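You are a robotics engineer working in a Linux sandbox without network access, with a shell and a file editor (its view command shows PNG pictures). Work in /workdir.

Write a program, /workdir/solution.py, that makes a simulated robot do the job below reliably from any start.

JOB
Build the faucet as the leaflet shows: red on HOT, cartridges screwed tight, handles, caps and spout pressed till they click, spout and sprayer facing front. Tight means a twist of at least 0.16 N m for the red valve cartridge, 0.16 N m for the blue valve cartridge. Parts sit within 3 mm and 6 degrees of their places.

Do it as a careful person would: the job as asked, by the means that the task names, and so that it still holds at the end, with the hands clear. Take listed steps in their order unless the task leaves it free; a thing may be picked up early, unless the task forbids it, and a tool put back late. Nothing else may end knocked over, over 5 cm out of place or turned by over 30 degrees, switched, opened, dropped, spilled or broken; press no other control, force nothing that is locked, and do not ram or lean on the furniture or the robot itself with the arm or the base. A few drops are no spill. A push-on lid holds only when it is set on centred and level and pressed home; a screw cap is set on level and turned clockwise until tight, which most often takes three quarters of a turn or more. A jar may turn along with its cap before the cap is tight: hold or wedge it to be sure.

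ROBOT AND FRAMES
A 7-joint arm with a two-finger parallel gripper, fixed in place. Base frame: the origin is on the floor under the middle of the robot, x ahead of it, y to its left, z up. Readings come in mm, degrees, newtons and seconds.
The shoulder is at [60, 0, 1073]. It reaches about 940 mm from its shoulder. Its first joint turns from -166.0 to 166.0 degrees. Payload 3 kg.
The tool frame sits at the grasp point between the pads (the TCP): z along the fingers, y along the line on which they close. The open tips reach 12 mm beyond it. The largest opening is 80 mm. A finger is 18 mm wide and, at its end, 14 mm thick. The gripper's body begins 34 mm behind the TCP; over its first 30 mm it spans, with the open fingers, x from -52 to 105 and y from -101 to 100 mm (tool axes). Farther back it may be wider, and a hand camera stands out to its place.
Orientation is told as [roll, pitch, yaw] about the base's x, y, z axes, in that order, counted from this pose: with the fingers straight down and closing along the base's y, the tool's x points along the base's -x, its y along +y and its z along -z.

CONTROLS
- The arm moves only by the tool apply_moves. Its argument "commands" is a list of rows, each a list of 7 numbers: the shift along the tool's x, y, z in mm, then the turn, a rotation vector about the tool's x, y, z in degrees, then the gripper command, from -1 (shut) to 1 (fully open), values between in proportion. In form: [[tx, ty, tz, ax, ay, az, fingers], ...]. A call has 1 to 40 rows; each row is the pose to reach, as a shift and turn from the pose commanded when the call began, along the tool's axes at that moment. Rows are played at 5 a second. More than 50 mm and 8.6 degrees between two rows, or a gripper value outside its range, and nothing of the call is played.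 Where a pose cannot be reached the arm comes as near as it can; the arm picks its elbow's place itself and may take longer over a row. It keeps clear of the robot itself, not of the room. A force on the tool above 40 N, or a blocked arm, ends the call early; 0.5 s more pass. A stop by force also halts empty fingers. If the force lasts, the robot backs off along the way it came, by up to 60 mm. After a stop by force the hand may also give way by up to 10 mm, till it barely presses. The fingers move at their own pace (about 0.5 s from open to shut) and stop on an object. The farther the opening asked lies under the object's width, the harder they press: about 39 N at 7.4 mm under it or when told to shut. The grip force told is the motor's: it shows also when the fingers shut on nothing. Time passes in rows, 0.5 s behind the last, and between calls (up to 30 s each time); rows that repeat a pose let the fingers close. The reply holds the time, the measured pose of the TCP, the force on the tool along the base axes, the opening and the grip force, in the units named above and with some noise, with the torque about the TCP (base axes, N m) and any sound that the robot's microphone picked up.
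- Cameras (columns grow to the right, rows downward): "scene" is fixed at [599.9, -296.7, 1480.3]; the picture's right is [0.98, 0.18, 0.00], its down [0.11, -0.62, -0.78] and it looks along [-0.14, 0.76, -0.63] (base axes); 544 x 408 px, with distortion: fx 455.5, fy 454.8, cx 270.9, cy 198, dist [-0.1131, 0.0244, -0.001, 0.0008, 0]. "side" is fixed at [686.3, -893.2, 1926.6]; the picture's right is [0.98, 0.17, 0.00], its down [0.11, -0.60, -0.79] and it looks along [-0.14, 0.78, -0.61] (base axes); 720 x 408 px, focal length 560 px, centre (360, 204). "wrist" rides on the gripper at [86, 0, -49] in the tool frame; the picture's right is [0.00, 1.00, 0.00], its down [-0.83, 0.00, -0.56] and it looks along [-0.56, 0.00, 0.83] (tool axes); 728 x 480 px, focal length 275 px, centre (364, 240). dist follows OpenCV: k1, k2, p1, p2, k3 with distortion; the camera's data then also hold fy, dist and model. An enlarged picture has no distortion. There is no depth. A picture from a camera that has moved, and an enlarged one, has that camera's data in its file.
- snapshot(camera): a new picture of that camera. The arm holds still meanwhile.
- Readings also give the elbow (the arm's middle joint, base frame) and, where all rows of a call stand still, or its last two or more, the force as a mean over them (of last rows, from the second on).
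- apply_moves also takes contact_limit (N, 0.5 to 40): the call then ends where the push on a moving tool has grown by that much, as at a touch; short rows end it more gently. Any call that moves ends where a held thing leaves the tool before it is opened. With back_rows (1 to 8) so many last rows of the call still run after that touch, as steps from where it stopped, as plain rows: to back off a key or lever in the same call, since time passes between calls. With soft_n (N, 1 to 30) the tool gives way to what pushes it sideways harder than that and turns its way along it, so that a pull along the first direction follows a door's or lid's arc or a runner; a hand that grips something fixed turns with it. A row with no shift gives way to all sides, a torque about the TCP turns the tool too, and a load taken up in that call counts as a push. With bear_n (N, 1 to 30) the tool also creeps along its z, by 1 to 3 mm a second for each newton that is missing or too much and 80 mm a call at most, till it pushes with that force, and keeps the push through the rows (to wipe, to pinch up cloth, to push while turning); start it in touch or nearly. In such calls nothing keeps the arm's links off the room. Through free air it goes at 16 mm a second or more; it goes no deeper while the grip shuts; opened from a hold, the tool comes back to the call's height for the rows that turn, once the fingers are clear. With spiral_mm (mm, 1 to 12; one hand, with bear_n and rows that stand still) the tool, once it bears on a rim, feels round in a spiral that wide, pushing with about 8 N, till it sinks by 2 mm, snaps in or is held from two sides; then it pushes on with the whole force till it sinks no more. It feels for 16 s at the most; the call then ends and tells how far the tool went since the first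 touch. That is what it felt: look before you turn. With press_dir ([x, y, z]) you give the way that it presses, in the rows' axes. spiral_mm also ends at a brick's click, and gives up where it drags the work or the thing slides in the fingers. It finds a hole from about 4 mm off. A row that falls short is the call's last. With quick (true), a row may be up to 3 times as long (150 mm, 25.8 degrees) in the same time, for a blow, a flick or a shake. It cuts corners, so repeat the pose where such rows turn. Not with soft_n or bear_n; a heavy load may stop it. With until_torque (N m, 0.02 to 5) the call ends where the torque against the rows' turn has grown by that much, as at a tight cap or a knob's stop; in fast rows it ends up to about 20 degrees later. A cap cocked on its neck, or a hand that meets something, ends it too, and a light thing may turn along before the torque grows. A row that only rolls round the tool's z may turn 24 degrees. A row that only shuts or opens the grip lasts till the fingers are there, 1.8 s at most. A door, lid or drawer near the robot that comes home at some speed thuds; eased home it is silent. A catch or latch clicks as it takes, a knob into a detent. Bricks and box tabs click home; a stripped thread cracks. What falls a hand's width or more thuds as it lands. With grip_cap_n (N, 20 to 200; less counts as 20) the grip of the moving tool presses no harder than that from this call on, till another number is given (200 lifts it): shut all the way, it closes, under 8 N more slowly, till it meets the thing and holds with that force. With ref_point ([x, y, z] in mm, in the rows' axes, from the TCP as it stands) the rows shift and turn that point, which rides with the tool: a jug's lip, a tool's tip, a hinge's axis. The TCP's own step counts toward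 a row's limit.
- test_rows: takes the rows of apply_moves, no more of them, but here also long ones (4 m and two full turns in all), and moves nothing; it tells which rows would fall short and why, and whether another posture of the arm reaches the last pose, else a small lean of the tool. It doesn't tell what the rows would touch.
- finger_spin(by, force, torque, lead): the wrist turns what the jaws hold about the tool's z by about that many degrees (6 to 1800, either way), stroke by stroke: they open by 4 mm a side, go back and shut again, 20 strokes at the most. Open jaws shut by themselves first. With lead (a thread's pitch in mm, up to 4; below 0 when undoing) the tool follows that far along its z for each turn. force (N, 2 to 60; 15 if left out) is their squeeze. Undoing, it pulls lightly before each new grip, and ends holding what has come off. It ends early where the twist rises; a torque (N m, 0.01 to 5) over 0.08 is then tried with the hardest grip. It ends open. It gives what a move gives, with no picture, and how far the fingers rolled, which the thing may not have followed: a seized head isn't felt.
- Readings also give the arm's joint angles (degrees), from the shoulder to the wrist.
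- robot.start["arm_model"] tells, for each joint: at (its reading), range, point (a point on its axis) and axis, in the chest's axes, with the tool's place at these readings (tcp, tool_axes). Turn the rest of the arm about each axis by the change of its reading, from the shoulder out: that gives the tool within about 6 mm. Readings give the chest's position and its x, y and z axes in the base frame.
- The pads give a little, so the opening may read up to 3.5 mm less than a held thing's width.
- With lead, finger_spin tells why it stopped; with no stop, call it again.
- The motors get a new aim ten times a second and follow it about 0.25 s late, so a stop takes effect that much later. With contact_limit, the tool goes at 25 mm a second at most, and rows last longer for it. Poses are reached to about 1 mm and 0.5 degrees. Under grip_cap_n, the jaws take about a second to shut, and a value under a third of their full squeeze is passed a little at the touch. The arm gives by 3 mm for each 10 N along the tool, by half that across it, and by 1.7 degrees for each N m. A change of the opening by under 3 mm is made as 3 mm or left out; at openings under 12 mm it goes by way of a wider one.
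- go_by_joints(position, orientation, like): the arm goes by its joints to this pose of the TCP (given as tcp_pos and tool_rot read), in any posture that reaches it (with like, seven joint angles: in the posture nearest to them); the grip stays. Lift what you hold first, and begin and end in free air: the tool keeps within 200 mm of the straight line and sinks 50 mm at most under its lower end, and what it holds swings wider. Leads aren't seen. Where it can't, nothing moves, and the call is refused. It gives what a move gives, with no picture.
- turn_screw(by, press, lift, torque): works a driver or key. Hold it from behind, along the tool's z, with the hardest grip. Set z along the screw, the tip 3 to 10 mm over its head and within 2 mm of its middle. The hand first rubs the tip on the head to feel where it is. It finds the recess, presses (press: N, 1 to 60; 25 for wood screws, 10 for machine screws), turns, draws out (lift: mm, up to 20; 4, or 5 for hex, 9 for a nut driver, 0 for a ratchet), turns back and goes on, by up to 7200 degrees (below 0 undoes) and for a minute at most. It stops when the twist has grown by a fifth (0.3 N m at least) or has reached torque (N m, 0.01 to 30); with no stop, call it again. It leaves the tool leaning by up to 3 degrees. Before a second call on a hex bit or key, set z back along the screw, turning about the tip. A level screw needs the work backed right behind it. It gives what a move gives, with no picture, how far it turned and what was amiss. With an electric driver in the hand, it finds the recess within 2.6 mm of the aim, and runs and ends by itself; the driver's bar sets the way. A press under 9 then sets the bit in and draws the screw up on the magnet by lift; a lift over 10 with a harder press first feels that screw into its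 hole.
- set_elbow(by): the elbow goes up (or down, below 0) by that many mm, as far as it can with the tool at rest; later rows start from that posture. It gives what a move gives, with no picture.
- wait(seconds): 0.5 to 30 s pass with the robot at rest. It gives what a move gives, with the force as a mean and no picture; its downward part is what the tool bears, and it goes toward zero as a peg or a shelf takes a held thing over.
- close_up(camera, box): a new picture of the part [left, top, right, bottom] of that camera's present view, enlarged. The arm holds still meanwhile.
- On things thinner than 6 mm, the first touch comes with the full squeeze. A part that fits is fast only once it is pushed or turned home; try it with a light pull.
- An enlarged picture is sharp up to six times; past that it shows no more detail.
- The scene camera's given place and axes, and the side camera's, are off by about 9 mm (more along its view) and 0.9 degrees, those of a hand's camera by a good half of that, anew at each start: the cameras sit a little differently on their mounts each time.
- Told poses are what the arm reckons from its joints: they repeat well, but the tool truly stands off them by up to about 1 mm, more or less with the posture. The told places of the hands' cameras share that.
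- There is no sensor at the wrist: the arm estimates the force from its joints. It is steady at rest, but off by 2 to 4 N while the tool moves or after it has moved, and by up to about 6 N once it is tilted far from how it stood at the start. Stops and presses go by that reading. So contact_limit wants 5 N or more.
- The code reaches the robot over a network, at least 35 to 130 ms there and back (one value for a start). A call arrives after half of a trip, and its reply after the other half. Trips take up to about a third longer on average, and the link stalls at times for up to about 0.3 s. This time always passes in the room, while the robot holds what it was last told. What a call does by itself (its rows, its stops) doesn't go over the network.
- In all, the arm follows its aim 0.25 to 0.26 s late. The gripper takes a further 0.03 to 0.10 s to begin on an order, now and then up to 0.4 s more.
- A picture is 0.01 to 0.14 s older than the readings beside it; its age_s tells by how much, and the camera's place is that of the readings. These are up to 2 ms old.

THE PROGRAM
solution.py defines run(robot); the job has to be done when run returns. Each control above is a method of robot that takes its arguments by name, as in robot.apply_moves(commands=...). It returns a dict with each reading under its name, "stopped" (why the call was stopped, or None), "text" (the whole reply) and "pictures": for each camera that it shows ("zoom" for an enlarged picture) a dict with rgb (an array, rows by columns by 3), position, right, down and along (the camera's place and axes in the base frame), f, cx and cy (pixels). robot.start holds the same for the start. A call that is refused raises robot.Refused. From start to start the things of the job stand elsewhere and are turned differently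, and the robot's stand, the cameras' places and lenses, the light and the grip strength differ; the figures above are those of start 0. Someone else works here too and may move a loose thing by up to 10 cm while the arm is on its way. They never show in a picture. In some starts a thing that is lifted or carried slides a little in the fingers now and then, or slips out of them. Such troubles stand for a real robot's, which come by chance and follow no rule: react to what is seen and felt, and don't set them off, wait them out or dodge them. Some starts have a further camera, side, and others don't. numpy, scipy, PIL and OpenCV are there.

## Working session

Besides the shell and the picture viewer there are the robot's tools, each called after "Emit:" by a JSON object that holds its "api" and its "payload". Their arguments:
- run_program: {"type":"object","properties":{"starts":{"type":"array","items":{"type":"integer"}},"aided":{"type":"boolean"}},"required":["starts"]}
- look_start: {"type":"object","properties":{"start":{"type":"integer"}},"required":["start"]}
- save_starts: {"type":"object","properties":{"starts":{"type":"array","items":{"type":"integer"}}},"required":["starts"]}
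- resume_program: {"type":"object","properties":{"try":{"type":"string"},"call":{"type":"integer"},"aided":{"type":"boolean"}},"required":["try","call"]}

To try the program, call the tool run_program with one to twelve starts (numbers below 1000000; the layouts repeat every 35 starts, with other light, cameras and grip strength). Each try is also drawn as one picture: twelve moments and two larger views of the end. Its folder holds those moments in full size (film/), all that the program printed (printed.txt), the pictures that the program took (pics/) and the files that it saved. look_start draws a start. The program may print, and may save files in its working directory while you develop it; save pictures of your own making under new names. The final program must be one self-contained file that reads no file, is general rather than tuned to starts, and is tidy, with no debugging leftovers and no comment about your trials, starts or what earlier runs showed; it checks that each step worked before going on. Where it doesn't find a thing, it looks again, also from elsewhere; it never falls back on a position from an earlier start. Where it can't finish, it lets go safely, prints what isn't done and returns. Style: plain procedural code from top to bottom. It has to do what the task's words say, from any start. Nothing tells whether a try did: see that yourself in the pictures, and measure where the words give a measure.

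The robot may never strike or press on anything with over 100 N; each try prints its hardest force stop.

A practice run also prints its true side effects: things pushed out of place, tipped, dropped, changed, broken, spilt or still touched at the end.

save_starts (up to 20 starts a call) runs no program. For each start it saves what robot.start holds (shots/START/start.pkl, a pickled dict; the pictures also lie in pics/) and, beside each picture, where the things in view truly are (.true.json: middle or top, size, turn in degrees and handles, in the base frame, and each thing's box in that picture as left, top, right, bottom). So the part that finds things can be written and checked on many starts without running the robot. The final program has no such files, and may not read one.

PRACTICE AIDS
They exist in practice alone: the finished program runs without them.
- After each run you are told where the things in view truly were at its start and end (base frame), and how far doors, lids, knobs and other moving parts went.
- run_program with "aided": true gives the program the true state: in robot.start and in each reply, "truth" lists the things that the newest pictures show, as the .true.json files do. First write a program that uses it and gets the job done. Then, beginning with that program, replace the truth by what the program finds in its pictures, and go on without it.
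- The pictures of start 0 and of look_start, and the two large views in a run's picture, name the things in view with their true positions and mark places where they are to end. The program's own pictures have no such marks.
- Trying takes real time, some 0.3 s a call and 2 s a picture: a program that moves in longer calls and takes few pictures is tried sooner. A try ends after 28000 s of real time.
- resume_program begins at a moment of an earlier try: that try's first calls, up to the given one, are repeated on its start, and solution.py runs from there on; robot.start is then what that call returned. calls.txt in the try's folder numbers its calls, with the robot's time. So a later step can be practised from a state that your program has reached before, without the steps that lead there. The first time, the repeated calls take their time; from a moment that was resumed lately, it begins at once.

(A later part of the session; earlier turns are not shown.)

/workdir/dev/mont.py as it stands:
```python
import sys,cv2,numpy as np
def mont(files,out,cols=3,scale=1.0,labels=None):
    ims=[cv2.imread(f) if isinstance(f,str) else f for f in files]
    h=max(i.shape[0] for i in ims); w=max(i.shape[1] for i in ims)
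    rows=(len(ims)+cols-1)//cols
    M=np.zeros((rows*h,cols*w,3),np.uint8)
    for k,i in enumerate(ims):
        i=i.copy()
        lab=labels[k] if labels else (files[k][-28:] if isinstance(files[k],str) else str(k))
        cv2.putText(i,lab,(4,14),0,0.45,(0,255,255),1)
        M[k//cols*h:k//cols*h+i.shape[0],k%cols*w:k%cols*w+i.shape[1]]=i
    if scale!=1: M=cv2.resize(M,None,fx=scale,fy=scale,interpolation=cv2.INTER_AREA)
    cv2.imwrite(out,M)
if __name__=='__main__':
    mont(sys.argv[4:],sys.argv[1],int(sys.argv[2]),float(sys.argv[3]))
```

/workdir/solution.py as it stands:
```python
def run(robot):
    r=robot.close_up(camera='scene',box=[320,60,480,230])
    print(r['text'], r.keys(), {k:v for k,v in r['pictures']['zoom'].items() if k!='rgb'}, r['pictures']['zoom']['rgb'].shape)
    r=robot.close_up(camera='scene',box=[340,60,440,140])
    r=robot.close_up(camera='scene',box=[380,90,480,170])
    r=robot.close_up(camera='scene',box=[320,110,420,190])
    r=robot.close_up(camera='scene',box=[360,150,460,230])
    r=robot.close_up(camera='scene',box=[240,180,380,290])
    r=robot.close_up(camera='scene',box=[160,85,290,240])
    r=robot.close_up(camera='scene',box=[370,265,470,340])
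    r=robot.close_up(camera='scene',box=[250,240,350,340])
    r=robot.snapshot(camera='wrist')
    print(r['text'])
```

View /tmp/m.png

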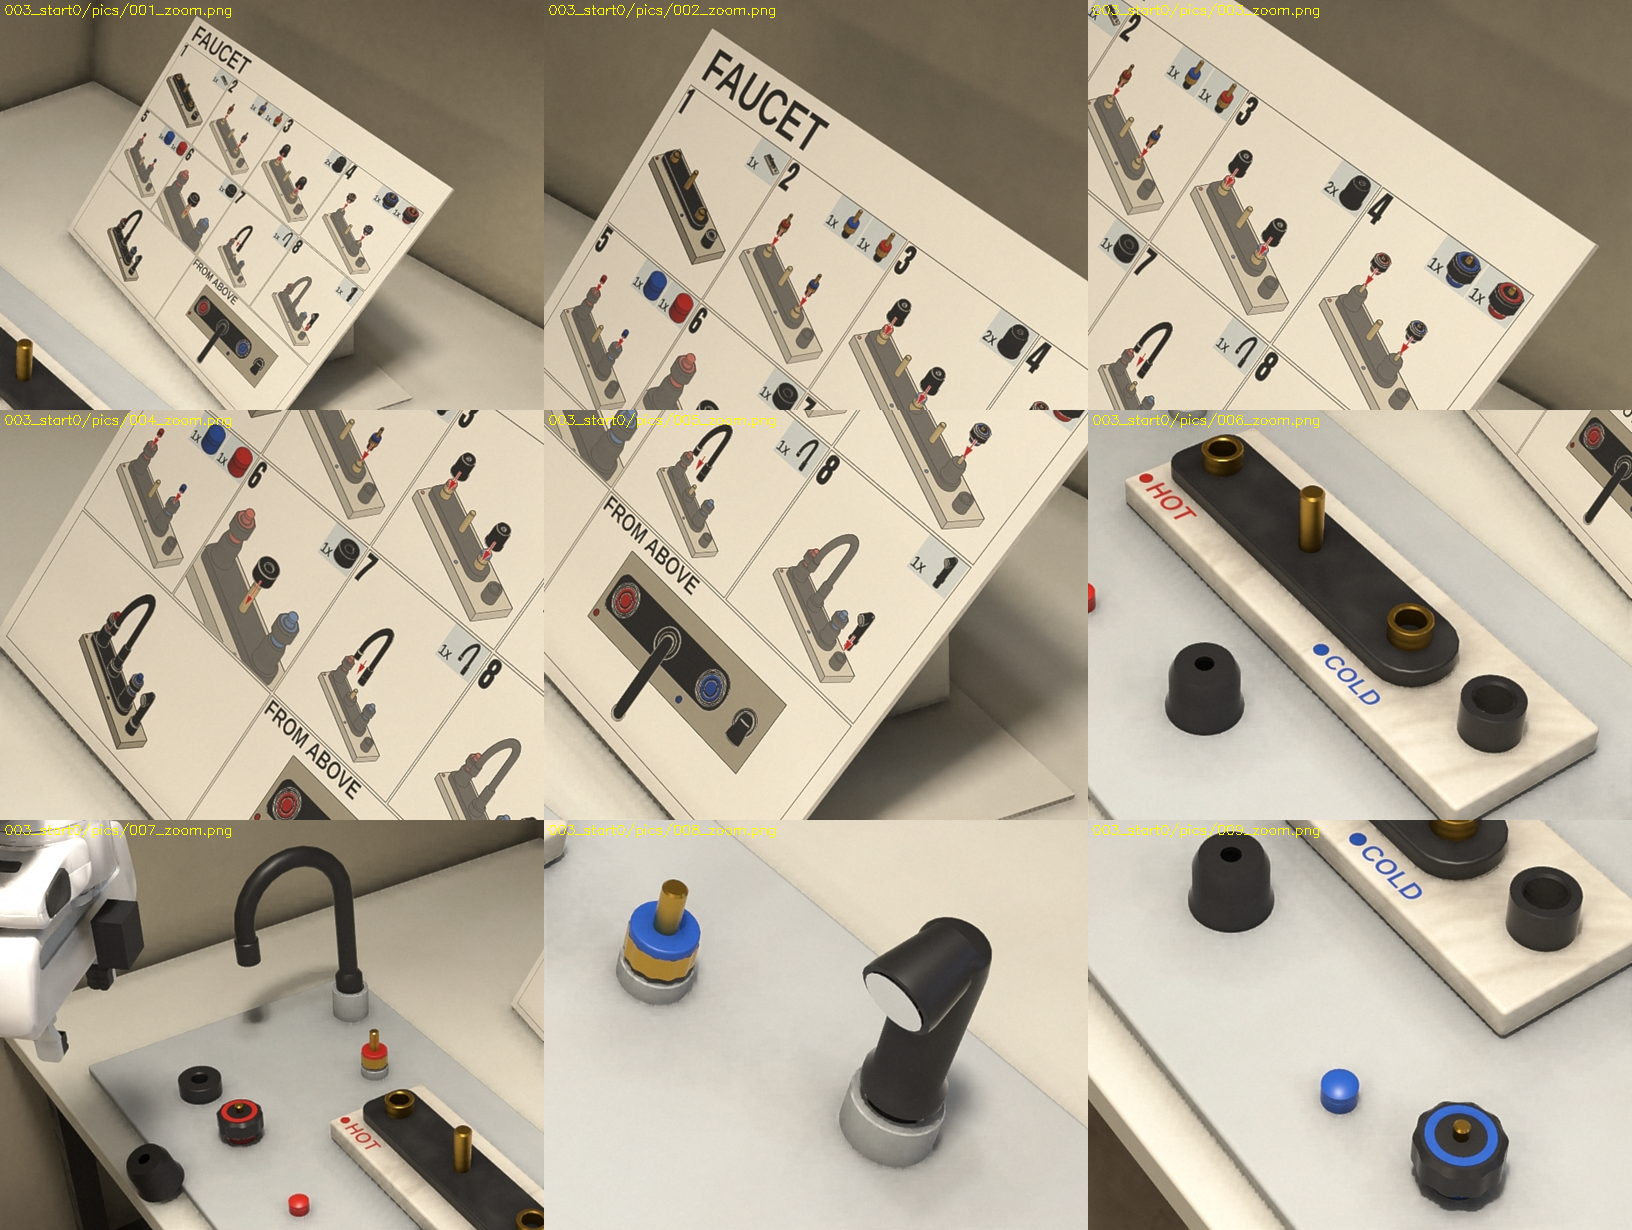

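```bash
cd /workdir; cat > dev/lib0.py <<'E'
import numpy as np, cv2, time, pickle
from scipy.spatial.transform import Rotation as Rot
R0=np.diag([-1.,1.,-1.])
S={}
def rz(a): return Rot.from_euler('z',a,degrees=True).as_matrix()
def ry(a): return Rot.from_euler('y',a,degrees=True).as_matrix()
def rx(a): return Rot.from_euler('x',a,degrees=True).as_matrix()
def note(r):
    if 'tcp_pos' in r:
        S['p']=np.array(r['tcp_pos'],float); S['R']=Rot.from_euler('xyz',r['tool_rot'],degrees=True).as_matrix()@R0
        S['r']=r
    if 'truth' in r: S['truth']=r['truth']
    return r
def init(robot):
    S['robot']=robot; note(robot.start); S['g']=robot.start['grip_width']/40-1
def down(yaw,tilt=0): return rz(yaw)@R0@ry(tilt)
def rows_to(p,R,g,step=40,astep=8):
    d=S['R'].T@(np.array(p)-S['p']); rv=Rot.from_matrix(S['R'].T@R).as_rotvec(degrees=True)
    n=int(max(1,np.ceil(np.linalg.norm(d)/step),np.ceil(np.linalg.norm(rv)/astep)))
    return [[*(d*k/n),*(rv*k/n),g] for k in range(1,n+1)]
def move(p=None,R=None,w=None,step=40,astep=8,hold=0,**kw):
    if w is not None: S['g']=w/40-1
    p=S['p'] if p is None else p; R=S['R'] if R is None else R
    rows=rows_to(p,R,S['g'],step,astep); rows+= [rows[-1]]*hold
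    r=note(S['robot'].apply_moves(commands=[[float(x) for x in q] for q in rows[:40]],**kw))
    return r
def show(r,tag=''):
    print(tag,'|',r['text'].replace('\n','; ').split('joint angles')[0], '| stopped:',r['stopped'], '| extra:', [l for l in r['text'].split('\n') if l.split(':')[0] not in ('clock','tcp_pos','tool_rot','contact_force','torque','grip_width','finger_force','elbow','chest position','chest axes')])
def things(name):
    T=S['truth']; T=T['things'] if isinstance(T,dict) else T
    return [t for t in T if t['name']==name]
def proj(pic,P):
    d=np.array(P)-pic['position']; z=d@pic['along']
    return np.array([pic['cx']+pic['f']*(d@pic['right'])/z,pic['cy']+pic['f']*(d@pic['down'])/z])
CAMP=np.array([86,0,-49.]); CAMA=np.array([-.56,0,.83]); CAMA/=np.linalg.norm(CAMA)
def wristcam():
    R=S['R']; return dict(position=S['p']+R@CAMP,right=R@[0,1,0],down=R@[-.83,0,-.56],along=R@CAMA,f=275,cx=364,cy=240)
def zoom_at(P,size):
    c=wristcam(); u=proj(c,P); h=size/2*275/((np.array(P)-c['position'])@c['along']); w=h*728/480
    return note(S['robot'].close_up(camera='wrist',box=[int(u[0]-w),int(u[1]-h),int(u[0]+w),int(u[1]+h)]))
E
cat > dev/e1.py <<'E'
def run(robot):
    t0=time.time()
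    init(robot)
    T=S['truth']; print(type(T), str(T)[:300])
    T=T['things'] if isinstance(T,dict) else T
    T={t['name']:t for t in T}
    b=T['faucet body']; yaw=b['yaw']+90
    for n,size in [('red index cap',30),('red ringed handle',60),('spout collar',60),('valve cover',60),('blue valve cartridge',70),('side sprayer',140),('faucet body',120)]:
        P=np.array(T[n]['centre'])
        R=down(yaw)
        p=P-R@(CAMP+CAMA*(190 if n not in('side sprayer','faucet body') else 250))+[0,0,30]
        r=move(p,R); show(r,n); print(list(r['pictures']), time.time()-t0)
        r=zoom_at(P,size); print(r['text'],time.time()-t0,{k:v for k,v in r['pictures']['zoom'].items() if k!='rgb'})
        move(p+[0,0,60])
    r=robot.snapshot(camera='wrist')
E
cat dev/lib0.py dev/e1.py > solution.py
```

```text
(no output)
```

Emit:
{"api": "run_program", "payload": {"starts": [0], "aided": true}}

```text
start 0: the program ran to its end; ended at 23 s after 22 calls; force stops 0; side effects: none; picture: runs/004_start0/film.png
truly, at the start (base frame, mm): faucet body middle [549.0, 473.0, 792.0], turned -46.0 degrees; valve cover middle [240.0, 472.0, 764.0], turned 133.0 degrees; valve cover middle [477.0, 382.0, 770.0], turned -149.0 degrees; spout collar middle [243.0, 610.0, 761.0], turned 36.0 degrees; side sprayer middle [822.0, 264.0, 808.0], turned -46.0 degrees; red valve cartridge middle [412.0, 674.0, 778.0], turned -46.0 degrees; red ringed handle middle [303.0, 549.0, 771.0], turned -46.0 degrees; red index cap middle [383.0, 455.0, 759.0], turned 20.0 degrees; blue valve cartridge middle [744.0, 327.0, 778.0], turned -46.0 degrees; blue ringed handle middle [614.0, 224.0, 771.0], turned -46.0 degrees; blue index cap middle [554.0, 258.0, 759.0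], turned -126.0 degrees; gooseneck spout middle [320.0, 739.0, 860.0], turned -46.0 degrees; gray kit board middle [520.0, 445.0, 763.0], turned -46.0 degrees
truly, at the end (base frame, mm): faucet body middle [549.0, 473.0, 792.0], turned -46.0 degrees; valve cover middle [240.0, 472.0, 764.0], turned 133.0 degrees; valve cover middle [477.0, 382.0, 770.0], turned -149.0 degrees; spout collar middle [243.0, 610.0, 761.0], turned 36.0 degrees; side sprayer middle [822.0, 264.0, 808.0], turned -46.0 degrees; red valve cartridge middle [412.0, 674.0, 778.0], turned -46.0 degrees; red ringed handle middle [303.0, 549.0, 771.0], turned -46.0 degrees; red index cap middle [383.0, 455.0, 759.0], turned 20.0 degrees; blue valve cartridge middle [744.0, 327.0, 778.0], turned -46.0 degrees; blue ringed handle middle [614.0, 224.0, 771.0], turned -46.0 degrees; blue index cap middle [554.0, 258.0, 759.0], turned -126.0 degrees; gooseneck spout middle [320.0, 739.0, 860.0], turned -46.0 degrees; gray kit board middle [520.0, 445.0, 763.0], turned -46.0 degrees; faucet leaflet middle [732.0, 714.0, 873.0], turned -58.0 degrees
0.2]; torque: [0.12, -0.04, -0.01]; grip_width: 80.0; finger_force: 0.1;  | stopped: None | extra: ['joint angles: [47.8, 12.9, -5.4, 128.2, 2.4, 39.0, -3.3]', "joints allow a turn about the tool's z of: [130.0, -210.0]"]
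[] 4.372578859329224
6.23 times; it has an f, cx and cy of its own 4.798843145370483 {'position': array([400.4, 307.4, 958.4]), 'right': array([-0.6935,  0.7205,  0.0042]), 'down': array([0.5964, 0.5708, 0.5643]), 'along': array([ 0.4042,  0.3938, -0.8256]), 'f': 1711.6, 'cx': 370.2, 'cy': 380.3, 'age_s': 0.036}
blue valve cartridge | clock: 14.6; tcp_pos: [729.1, 313.7, 916.6]; tool_rot: [0.0, 0.0, 43.9]; contact_force: [-0.7, 1.0, 2.5]; torque: [0.04, -0.07, -0.16]; grip_width: 80.0; finger_force: 0.1;  | stopped: None | extra: ['joint angles: [32.4, 44.1, -10.0, 76.4, 8.0, 60.2, -22.8]', "joints allow a turn about the tool's z of: [160.0, -200.0]"]
[] 5.996945142745972
5.35 times; it has an f, cx and cy of its own 6.451235771179199 {'position': array([667.3, 254.4, 965.8]), 'right': array([-0.6946,  0.7194,  0.0009]), 'down': array([0.5952, 0.5739, 0.5624]), 'along': array([ 0.4041,  0.3912, -0.8268]), 'f': 1469.7, 'cx': 369.4, 'cy': 360.4, 'age_s': 0.04}
side sprayer | clock: 17.2; tcp_pos: [784.1, 226.9, 996.6]; tool_rot: [-0.2, 0.3, 44.4]; contact_force: [0.0, 0.6, 0.4]; torque: [-0.04, 0.09, 0.19]; grip_width: 80.0; finger_force: 0.0;  | stopped: None | extra: ['joint angles: [24.0, 44.9, -10.5, 62.9, 7.5, 72.9, -30.2]', "joints allow a turn about the tool's z of: [160.0, -190.0]"]
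[] 7.321043252944946
3.43 times; it has an f, cx and cy of its own 7.7265784740448 {'position': array([ 722.8,  167.4, 1046.2]), 'right': array([-0.7003,  0.7139, -0.0032]), 'down': array([0.5907, 0.582 , 0.5589]), 'along': array([ 0.4009,  0.3896, -0.8292]), 'f': 941.4, 'cx': 364.0, 'cy': 298.3, 'age_s': 0.045}
faucet body | clock: 21.5; tcp_pos: [511.0, 436.6, 980.9]; tool_rot: [-0.3, -0.2, 43.9]; contact_force: [0.8, 2.0, 0.5]; torque: [-0.12, 0.14, -0.03]; grip_width: 80.0; finger_force: 0.1;  | stopped: None | extra: ['joint angles: [49.0, 18.8, -5.3, 107.1, 1.8, 53.9, -0.9]', "joints allow a turn about the tool's z of: [150.0, -240.0]"]
[] 8.942151546478271
3.98 times; it has an f, cx and cy of its own 9.510757446289062 {'position': array([ 448.7,  378.1, 1029.6]), 'right': array([-0.6953,  0.7187, -0.0023]), 'down': array([0.5918, 0.5744, 0.5656]), 'along': array([ 0.4079,  0.3919, -0.8247]), 'f': 1092.3, 'cx': 362.0, 'cy': 315.6, 'age_s': 0.028}
```

```bash
cd /workdir; d=$(ls -d runs/* | tail -1); cat $d/printed.txt; ls $d/pics;  python3 dev/mont.py /tmp/m.png 3 0.8 $d/pics/*zoom*.png $(ls $d/pics/*wrist.png | tail -1)
```

```text
<class 'list'> [{'name': 'faucet body', 'centre': [549.0, 473.0, 792.0], 'size': [350.0, 110.0, 80.0], 'yaw': -46.0, 'tilt': 0, 'foot_top_z': [752.0, 832.0]}, {'name': 'valve cover', 'centre': [240.0, 472.0, 764.0], 'size': [44.0, 42.0, 36.0], 'yaw': 133.0, 'tilt': 20, 'foot_top_z': [740.0, 788.0]}, {'name': 'valv
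red index cap | clock: 1.8; tcp_pos: [368.5, 441.4, 898.0]; tool_rot: [-0.1, 0.2, 43.8]; contact_force: [1.1, -0.3, 1.0]; torque: [0.02, 0.12, -0.12]; grip_width: 80.0; finger_force: 0.1;  | stopped: None | extra: ['joint angles: [58.1, 13.4, -3.0, 129.4, 1.1, 37.4, 10.5]', "joints allow a turn about the tool's z of: [110.0, -260.0]"]
[] 0.562936544418335
12.34 times; it has an f, cx and cy of its own 1.0155746936798096 {'position': array([306.2, 382.5, 946.9]), 'right': array([-0.6909,  0.7229, -0.0009]), 'down': array([0.5977, 0.572 , 0.5618]), 'along': array([ 0.4066,  0.3876, -0.8273]), 'f': 3387.9, 'cx': 370.2, 'cy': 511.5, 'age_s': 0.036}
red ringed handle | clock: 4.5; tcp_pos: [288.7, 535.9, 909.6]; tool_rot: [-0.1, 0.1, 43.9]; contact_force: [0.0, 0.6, 1.5]; torque: [0.1, -0.05, 0.06]; grip_width: 80.0; finger_force: 0.0;  | stopped: None | extra: ['joint angles: [64.5, 18.2, 2.5, 119.9, -1.3, 42.0, 23.9]', "joints allow a turn about the tool's z of: [100.0, -270.0]"]
[] 1.7724559307098389
6.22 times; it has an f, cx and cy of its own 2.187391996383667 {'position': array([226.9, 476.6, 958.9]), 'right': array([-6.949e-01,  7.191e-01, -3.000e-04]), 'down': array([0.5944, 0.5747, 0.5624]), 'along': array([ 0.4046,  0.3907, -0.8268]), 'f': 1708.4, 'cx': 367.1, 'cy': 380.0, 'age_s': 0.026}
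spout collar | clock: 7.0; tcp_pos: [228.3, 596.5, 899.7]; tool_rot: [0.1, -0.1, 43.9]; contact_force: [-0.8, 1.5, -0.4]; torque: [-0.09, -0.17, 0.04]; grip_width: 80.0; finger_force: 0.0;  | stopped: None | extra: ['joint angles: [71.4, 24.5, 3.0, 111.7, -1.7, 43.8, 31.5]', "joints allow a turn about the tool's z of: [120.0, -270.0]"]
[] 3.0597217082977295
6.22 times; it has an f, cx and cy of its own 3.419724464416504 {'position': array([166.5, 537. , 948.7]), 'right': array([-0.6939,  0.7202,  0.0027]), 'down': array([0.5957, 0.5719, 0.5639]), 'along': array([ 0.4046,  0.3929, -0.8258]), 'f': 1708.4, 'cx': 373.3, 'cy': 380.0, 'age_s': 0.027}
valve cover | clock: 10.6; tcp_pos: [462.3, 367.2, 909.6]; tool_rot: [0.3, -0.1, 43.9]; contact_force: [0.4, 0.7, 0.2]; torque: [0.12, -0.04, -0.01]; grip_width: 80.0; finger_force: 0.1;  | stopped: None | extra: ['joint angles: [47.8, 12.9, -5.4, 128.2, 2.4, 39.0, -3.3]', "joints allow a turn about the tool's z of: [130.0, -210.0]"]
[] 4.372578859329224
6.23 times; it has an f, cx and cy of its own 4.798843145370483 {'position': array([400.4, 307.4, 958.4]), 'right': array([-0.6935,  0.7205,  0.0042]), 'down': array([0.5964, 0.5708, 0.5643]), 'along': array([ 0.4042,  0.3938, -0.8256]), 'f': 1711.6, 'cx': 370.2, 'cy': 380.3, 'age_s': 0.036}
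blue valve cartridge | clock: 14.6; tcp_pos: [729.1, 313.7, 916.6]; tool_rot: [0.0, 0.0, 43.9]; contact_force: [-0.7, 1.0, 2.5]; torque: [0.04, -0.07, -0.16]; grip_width: 80.0; finger_force: 0.1;  | stopped: None | extra: ['joint angles: [32.4, 44.1, -10.0, 76.4, 8.0, 60.2, -22.8]', "joints allow a turn about the tool's z of: [160.0, -200.0]"]
[] 5.996945142745972
5.35 times; it has an f, cx and cy of its own 6.451235771179199 {'position': array([667.3, 254.4, 965.8]), 'right': array([-0.6946,  0.7194,  0.0009]), 'down': array([0.5952, 0.5739, 0.5624]), 'along': array([ 0.4041,  0.3912, -0.8268]), 'f': 1469.7, 'cx': 369.4, 'cy': 360.4, 'age_s': 0.04}
side sprayer | clock: 17.2; tcp_pos: [784.1, 226.9, 996.6]; tool_rot: [-0.2, 0.3, 44.4]; contact_force: [0.0, 0.6, 0.4]; torque: [-0.04, 0.09, 0.19]; grip_width: 80.0; finger_force: 0.0;  | stopped: None | extra: ['joint angles: [24.0, 44.9, -10.5, 62.9, 7.5, 72.9, -30.2]', "joints allow a turn about the tool's z of: [160.0, -190.0]"]
[] 7.321043252944946
3.43 times; it has an f, cx and cy of its own 7.7265784740448 {'position': array([ 722.8,  167.4, 1046.2]), 'right': array([-0.7003,  0.7139, -0.0032]), 'down': array([0.5907, 0.582 , 0.5589]), 'along': array([ 0.4009,  0.3896, -0.8292]), 'f': 941.4, 'cx': 364.0, 'cy': 298.3, 'age_s': 0.045}
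faucet body | clock: 21.5; tcp_pos: [511.0, 436.6, 980.9]; tool_rot: [-0.3, -0.2, 43.9]; contact_force: [0.8, 2.0, 0.5]; torque: [-0.12, 0.14, -0.03]; grip_width: 80.0; finger_force: 0.1;  | stopped: None | extra: ['joint angles: [49.0, 18.8, -5.3, 107.1, 1.8, 53.9, -0.9]', "joints allow a turn about the tool's z of: [150.0, -240.0]"]
[] 8.942151546478271
3.98 times; it has an f, cx and cy of its own 9.510757446289062 {'position': array([ 448.7,  378.1, 1029.6]), 'right': array([-0.6953,  0.7187, -0.0023]), 'down': array([0.5918, 0.5744, 0.5656]), 'along': array([ 0.4079,  0.3919, -0.8247]), 'f': 1092.3, 'cx': 362.0, 'cy': 315.6, 'age_s': 0.028}
000_scene.json
000_scene.png
000_side.json
000_side.png
000_wrist.json
000_wrist.png
002_zoom.json
002_zoom.png
005_zoom.json
005_zoom.png
009_zoom.json
009_zoom.png
012_zoom.json
012_zoom.png
016_zoom.json
016_zoom.png
020_zoom.json
020_zoom.png
024_zoom.json
024_zoom.png
026_wrist.json
026_wrist.png
```

View /tmp/m.png

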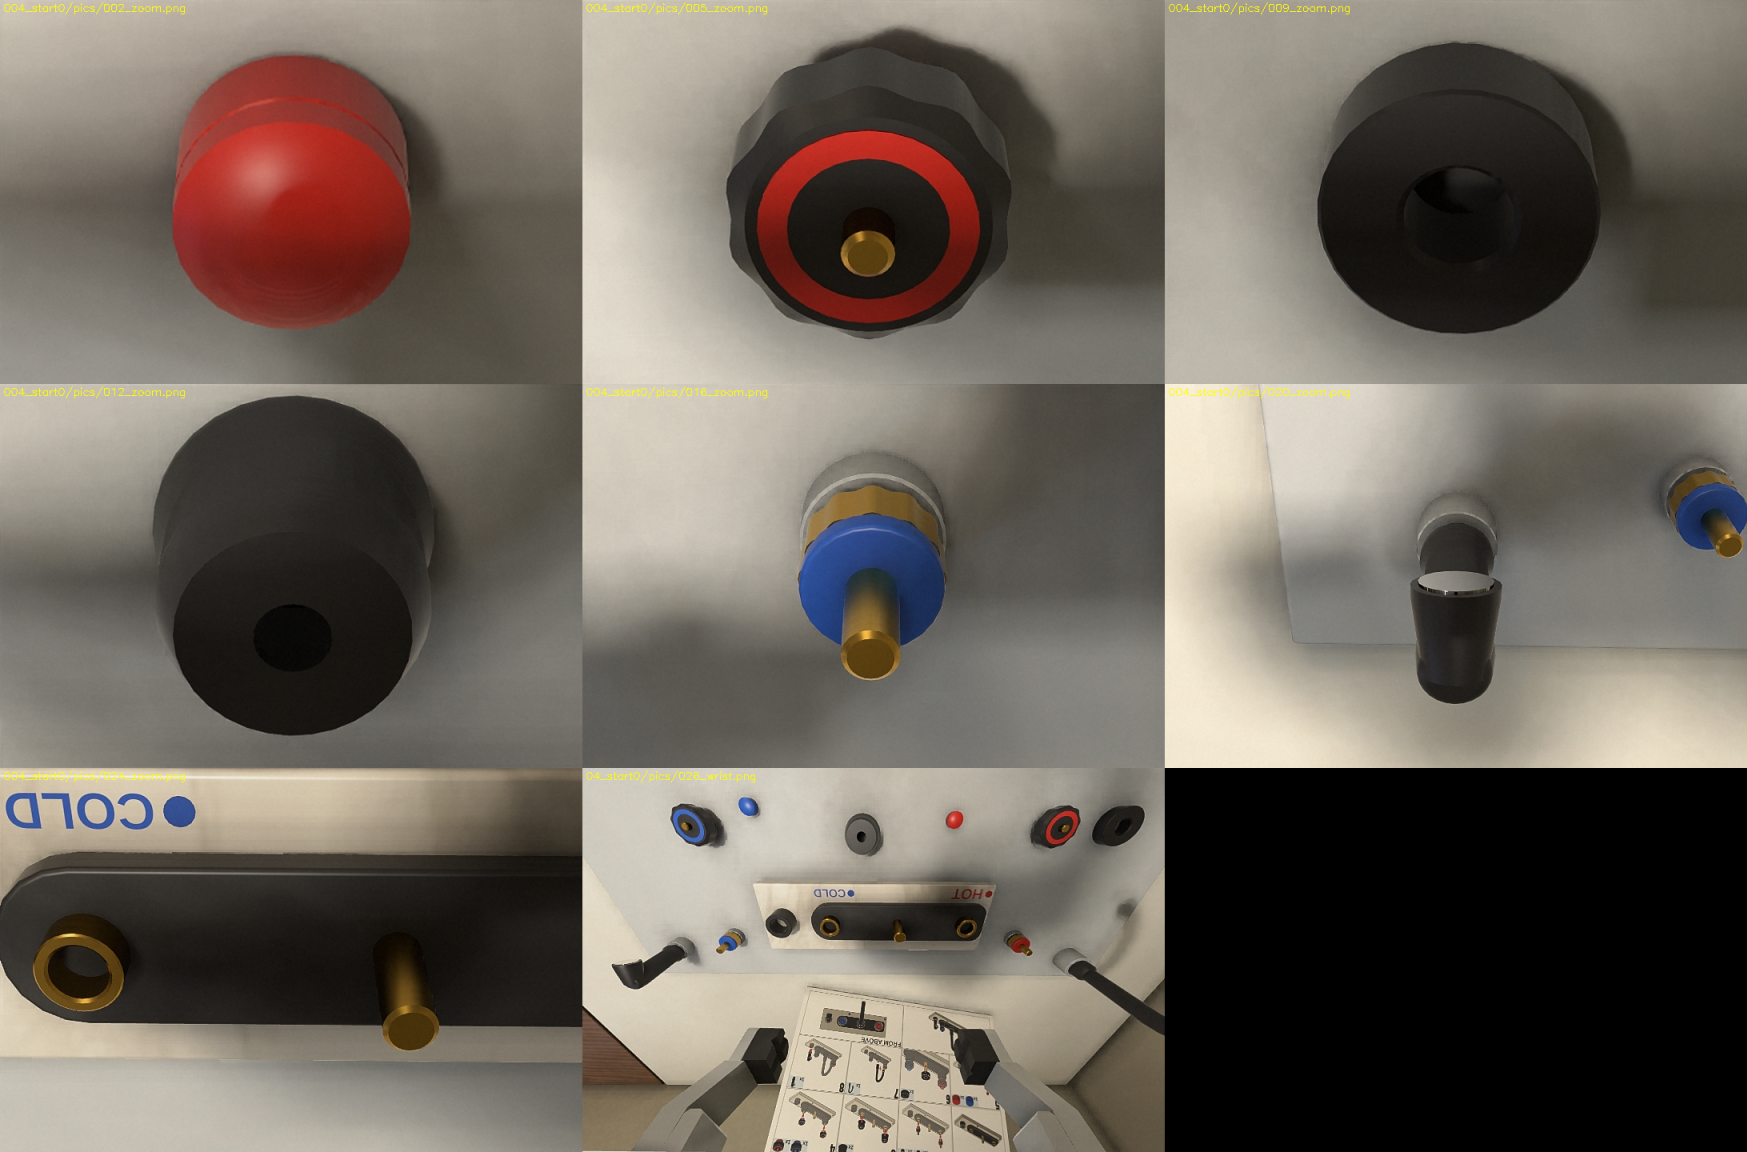

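```bash
cd /workdir; cat > dev/e2.py <<'E'
def run(robot):
    init(robot)
    T={t['name']:t for t in S['truth']}
    b=T['faucet body']; yaw=b['yaw']+90; B=np.array(b['centre'])
    D=[]
    def rec(tag,r):
        pic=list(r['pictures'].values())[0]
        D.append(dict(tag=tag,pic=pic,p=S['p'],R=S['R']))
    move(B+[-60,-60,230],down(yaw))
    for dy,tilt,h,off in [(0,0,200,0),(0,-20,200,-30),(0,-34,230,-60),(45,-15,220,-30),(90,-15,220,-30),(-45,-15,220,-30),(-90,-15,220,-30),(-135,-15,240,-30),(-90,0,240,0),(0,15,200,0),(0,-10,300,0)]:
        R=down(yaw+dy,tilt)
        p=B+R@(-CAMP-CAMA*(h+60))
        print(dy,tilt,p.round())
        r=move(p,R); show(r); r=note(robot.wait(seconds=0.5)); show(r)
        rec('full',robot.snapshot(camera='wrist'))
        for lx in (-90,90):
            rec('z%d'%lx,zoom_at(B+rz(b['yaw'])@[lx,0,-10],170))
    for w in (80,40,0):
        move(w=w,hold=4); rec('fing%d'%w,robot.close_up(camera='wrist',box=[182,240,546,480]))
    pickle.dump(D,open('D.pkl','wb'))
E
cat dev/lib0.py dev/e2.py > solution.py
```

```text
(no output)
```

Emit:
{"api": "run_program", "payload": {"starts": [0], "aided": true}}

```text
start 0: the program ran to its end; ended at 48 s after 62 calls; force stops 0; side effects: none; picture: runs/005_start0/film.png
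truly, at the start (base frame, mm): faucet body middle [549.0, 473.0, 792.0], turned -46.0 degrees; valve cover middle [240.0, 472.0, 764.0], turned 133.0 degrees; valve cover middle [477.0, 382.0, 770.0], turned -149.0 degrees; spout collar middle [243.0, 610.0, 761.0], turned 36.0 degrees; side sprayer middle [822.0, 264.0, 808.0], turned -46.0 degrees; red valve cartridge middle [412.0, 674.0, 778.0], turned -46.0 degrees; red ringed handle middle [303.0, 549.0, 771.0], turned -46.0 degrees; red index cap middle [383.0, 455.0, 759.0], turned 20.0 degrees; blue valve cartridge middle [744.0, 327.0, 778.0], turned -46.0 degrees; blue ringed handle middle [614.0, 224.0, 771.0], turned -46.0 degrees; blue index cap middle [554.0, 258.0, 759.0], turned -126.0 degrees; gooseneck spout middle [320.0, 739.0, 860.0], turned -46.0 degrees; gray kit board middle [520.0, 445.0, 763.0], turned -46.0 degrees
truly, at the end (base frame, mm): faucet body middle [549.0, 473.0, 792.0], turned -46.0 degrees; valve cover middle [240.0, 472.0, 764.0], turned 133.0 degrees; valve cover middle [477.0, 382.0, 770.0], turned -149.0 degrees; spout collar middle [243.0, 610.0, 761.0], turned 36.0 degrees; side sprayer middle [822.0, 264.0, 808.0], turned -46.0 degrees; red valve cartridge middle [412.0, 674.0, 778.0], turned -46.0 degrees; red ringed handle middle [303.0, 549.0, 771.0], turned -46.0 degrees; red index cap middle [383.0, 455.0, 759.0], turned 20.0 degrees; blue valve cartridge middle [744.0, 327.0, 778.0], turned -46.0 degrees; blue ringed handle middle [614.0, 224.0, 771.0], turned -46.0 degrees; blue index cap middle [554.0, 258.0, 759.0], turned -126.0 degrees; gooseneck spout middle [320.0, 739.0, 860.0], turned -46.0 degrees; gray kit board middle [520.0, 445.0, 763.0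], turned -46.0 degrees
shoulder); short by 7.0 mm and 3.0 degrees)', "joints allow a turn about the tool's z of: [0.0, -330.0]"]
 | clock: 30.5; tcp_pos: [531.4, 591.5, 960.3]; tool_rot: [0.1, -15.2, -80.2]; contact_force: [0.0, -0.1, 0.8]; mean force: [-0.11, -0.08, 0.86]; torque: [0.19, 0.19, 0.22]; grip_width: 80.0; finger_force: 0.2;  | stopped: None | extra: ['mean force: [-0.11, -0.08, 0.86]', 'joint angles: [76.4, 78.0, -79.9, 36.8, 61.4, 101.1, 118.6]']
-90 0 [492. 532. 992.]
 | clock: 32.6; tcp_pos: [491.7, 531.3, 991.5]; tool_rot: [0.2, 0.0, -45.7]; contact_force: [-0.3, 1.0, 1.1]; torque: [0.0, -0.09, -0.07]; grip_width: 80.0; finger_force: 0.0;  | stopped: None | extra: ['joint angles: [103.9, 65.0, -83.0, 87.1, 64.7, 84.6, 65.2]', "joints allow a turn about the tool's z of: [50.0, -290.0]"]
 | clock: 33.7; tcp_pos: [492.0, 531.2, 991.7]; tool_rot: [0.1, -0.1, -45.9]; contact_force: [-0.1, 0.7, 1.3]; mean force: [-0.14, 0.66, 1.14]; torque: [-0.04, -0.07, 0.04]; grip_width: 80.0; finger_force: 0.0;  | stopped: None | extra: ['mean force: [-0.14, 0.66, 1.14]', 'joint angles: [103.8, 65.1, -83.0, 86.9, 64.6, 84.8, 65.5]']
0 15 [539. 463. 968.]
 | clock: 37.2; tcp_pos: [538.4, 462.9, 968.1]; tool_rot: [0.1, 15.2, 44.3]; contact_force: [0.1, -0.5, 0.1]; torque: [0.11, 0.22, -0.12]; grip_width: 80.0; finger_force: 0.1;  | stopped: None | extra: ['joint angles: [86.9, 60.4, -70.6, 76.0, 49.8, 94.6, -25.1]', "joints allow a turn about the tool's z of: [150.0, -200.0]"]
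 | clock: 38.3; tcp_pos: [538.5, 462.7, 967.8]; tool_rot: [0.0, 15.2, 44.0]; contact_force: [0.4, 0.0, 0.1]; mean force: [0.25, 0.2, -0.17]; torque: [0.11, 0.23, -0.07]; grip_width: 80.0; finger_force: 0.1;  | stopped: None | extra: ['mean force: [0.25, 0.2, -0.17]', 'joint angles: [86.9, 60.4, -70.6, 76.0, 49.8, 94.6, -24.9]']
0 -10 [ 436.  364. 1018.]
 | clock: 40.9; tcp_pos: [435.6, 365.4, 1017.0]; tool_rot: [-0.1, -10.1, 44.1]; contact_force: [0.1, 0.6, 0.3]; torque: [0.15, -0.04, -0.14]; grip_width: 80.0; finger_force: 0.0;  | stopped: None | extra: ['joint angles: [134.8, 49.3, -99.3, 130.7, 59.2, 62.6, -39.5]', "joints allow a turn about the tool's z of: [160.0, -200.0]"]
 | clock: 42.0; tcp_pos: [435.7, 365.4, 1017.0]; tool_rot: [-0.1, -10.1, 44.1]; contact_force: [0.3, 0.7, 0.4]; mean force: [-0.02, 0.51, 0.41]; torque: [0.14, 0.0, -0.16]; grip_width: 80.0; finger_force: 0.2;  | stopped: None | extra: ['mean force: [-0.02, 0.51, 0.41]', 'joint angles: [134.8, 49.3, -99.3, 130.7, 59.2, 62.6, -39.5]']
```

```bash
cd /workdir; d=$(ls -d runs/* | tail -1); cut -c1-200 $d/printed.txt | head -20; ls $d;  python3 dev/mont.py /tmp/m.png 4 0.6 $(ls $d/pics/*wrist.png | head -9) $(ls $d/pics/*zoom*.png | tail -3)
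```

```text
0 0 [506. 432. 959.]
 | clock: 3.3; tcp_pos: [506.6, 432.2, 958.4]; tool_rot: [-0.1, 0.1, 43.9]; contact_force: [0.6, -0.2, 1.0]; torque: [0.21, -0.04, -0.08]; grip_width: 80.0; finger_force: 0.0;  | stopped: None | extra
 | clock: 4.4; tcp_pos: [506.1, 432.0, 958.9]; tool_rot: [-0.1, 0.0, 44.0]; contact_force: [0.4, -0.1, 0.7]; mean force: [0.3, -0.14, 0.55]; torque: [0.18, 0.06, 0.01]; grip_width: 80.0; finger_force:
0 -20 [468. 395. 928.]
 | clock: 6.0; tcp_pos: [468.3, 394.5, 928.9]; tool_rot: [0.3, -20.5, 43.9]; contact_force: [0.0, 0.2, 1.4]; torque: [0.09, -0.05, -0.16]; grip_width: 80.0; finger_force: 0.1;  | stopped: None | extra
 | clock: 7.2; tcp_pos: [468.0, 394.6, 928.3]; tool_rot: [0.3, -20.2, 43.9]; contact_force: [-0.5, -0.1, 0.7]; mean force: [-0.4, -0.07, 0.94]; torque: [0.15, -0.15, -0.23]; grip_width: 80.0; finger_f
0 -34 [427. 355. 908.]
 | clock: 8.7; tcp_pos: [425.4, 354.3, 907.6]; tool_rot: [-0.1, -33.8, 43.9]; contact_force: [1.5, -0.2, 2.0]; torque: [-0.11, 0.15, -0.01]; grip_width: 80.0; finger_force: 0.1;  | stopped: None | ext
 | clock: 9.8; tcp_pos: [426.3, 354.9, 907.9]; tool_rot: [0.0, -33.7, 43.9]; contact_force: [1.5, -0.2, 0.5]; mean force: [1.47, -0.29, 0.59]; torque: [0.0, 0.14, -0.1]; grip_width: 80.0; finger_force
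45 -15 [547. 357. 951.]
 | clock: 12.4; tcp_pos: [547.0, 357.5, 950.8]; tool_rot: [-0.1, -15.1, 89.1]; contact_force: [1.2, 0.0, -0.6]; torque: [0.08, -0.18, 0.01]; grip_width: 80.0; finger_force: 0.0;  | stopped: None | ext
 | clock: 13.6; tcp_pos: [546.7, 357.7, 950.8]; tool_rot: [-0.2, -15.2, 88.9]; contact_force: [1.3, 0.2, -0.6]; mean force: [1.15, 0.2, -0.52]; torque: [0.05, -0.14, 0.01]; grip_width: 80.0; finger_fo
90 -15 [629. 390. 951.]
 | clock: 15.8; tcp_pos: [629.5, 388.9, 950.1]; tool_rot: [0.4, -15.0, 134.0]; contact_force: [0.1, 0.3, 0.6]; torque: [-0.04, 0.0, -0.12]; grip_width: 80.0; finger_force: 0.0;  | stopped: None | extr
 | clock: 17.0; tcp_pos: [629.1, 389.7, 950.7]; tool_rot: [0.3, -14.9, 133.8]; contact_force: [0.2, -0.1, 0.4]; mean force: [0.08, 0.07, 0.54]; torque: [0.0, -0.04, -0.04]; grip_width: 80.0; finger_fo
-45 -15 [433. 475. 951.]
 | clock: 21.6; tcp_pos: [433.0, 474.1, 950.3]; tool_rot: [0.4, -15.1, -1.0]; contact_force: [-0.2, 2.4, 0.1]; torque: [-0.06, 0.06, -0.12]; grip_width: 80.0; finger_force: 0.0;  | stopped: None | ext
 | clock: 22.7; tcp_pos: [433.4, 474.0, 950.2]; tool_rot: [0.4, -15.1, -0.9]; contact_force: [-0.4, 2.3, 0.0]; mean force: [-0.31, 2.2, -0.09]; torque: [-0.14, -0.06, -0.08]; grip_width: 80.0; finger_
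-90 -15 [469. 556. 951.]
 | clock: 25.0; tcp_pos: [468.6, 555.9, 950.6]; tool_rot: [-0.2, -15.0, -45.9]; contact_force: [0.1, 0.9, 1.6]; torque: [0.11, 0.14, 0.07]; grip_width: 80.0; finger_force: 0.1;  | stopped: None | extr
D.pkl
calls.txt
film
film.png
pics
printed.txt
solution.py
```

View /tmp/m.png

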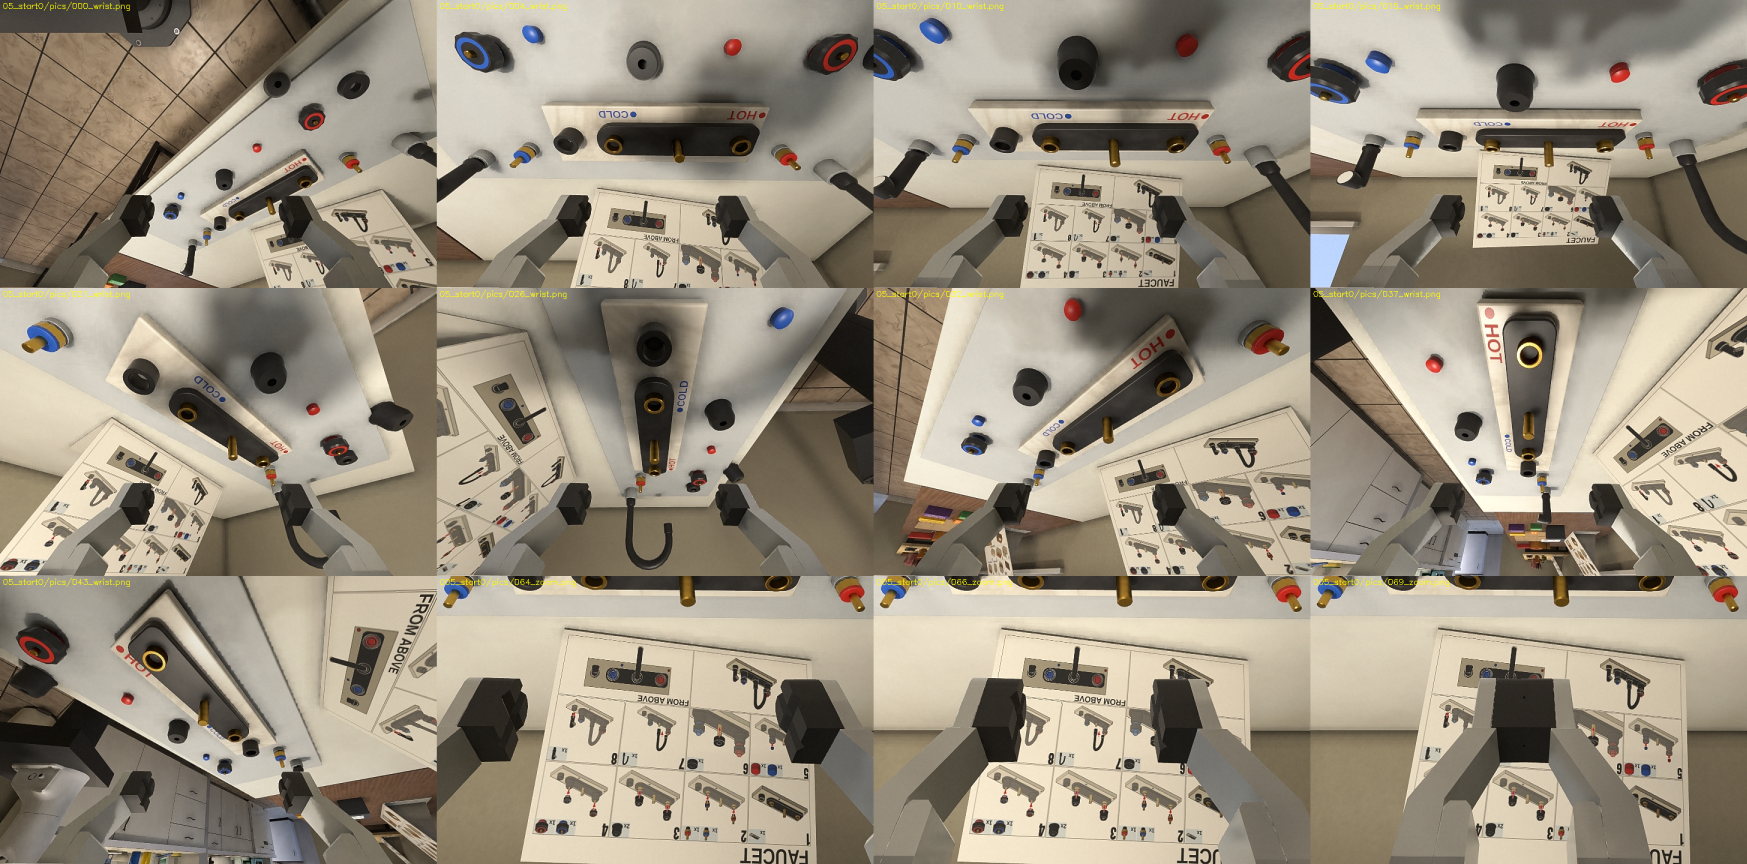

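```bash
cd /workdir; d=runs/005_start0; python3 - <<'E'
import pickle,sys,cv2
sys.path.insert(0,'dev')
from mont import mont
D=pickle.load(open('runs/005_start0/D.pkl','rb'))
print([(i,d['tag']) for i,d in enumerate(D)])
ix=[1,2,7,8,16,25]
mont([D[i]['pic']['rgb'][...,::-1].copy() for i in ix],'/tmp/m.png',2,1.0,labels=[str(i) for i in ix])
E
```

```text
[(0, 'full'), (1, 'z-90'), (2, 'z90'), (3, 'full'), (4, 'z-90'), (5, 'z90'), (6, 'full'), (7, 'z-90'), (8, 'z90'), (9, 'full'), (10, 'z-90'), (11, 'z90'), (12, 'full'), (13, 'z-90'), (14, 'z90'), (15, 'full'), (16, 'z-90'), (17, 'z90'), (18, 'full'), (19, 'z-90'), (20, 'z90'), (21, 'full'), (22, 'z-90'), (23, 'z90'), (24, 'full'), (25, 'z-90'), (26, 'z90'), (27, 'full'), (28, 'z-90'), (29, 'z90'), (30, 'full'), (31, 'z-90'), (32, 'z90'), (33, 'fing80'), (34, 'fing40'), (35, 'fing0')]
```

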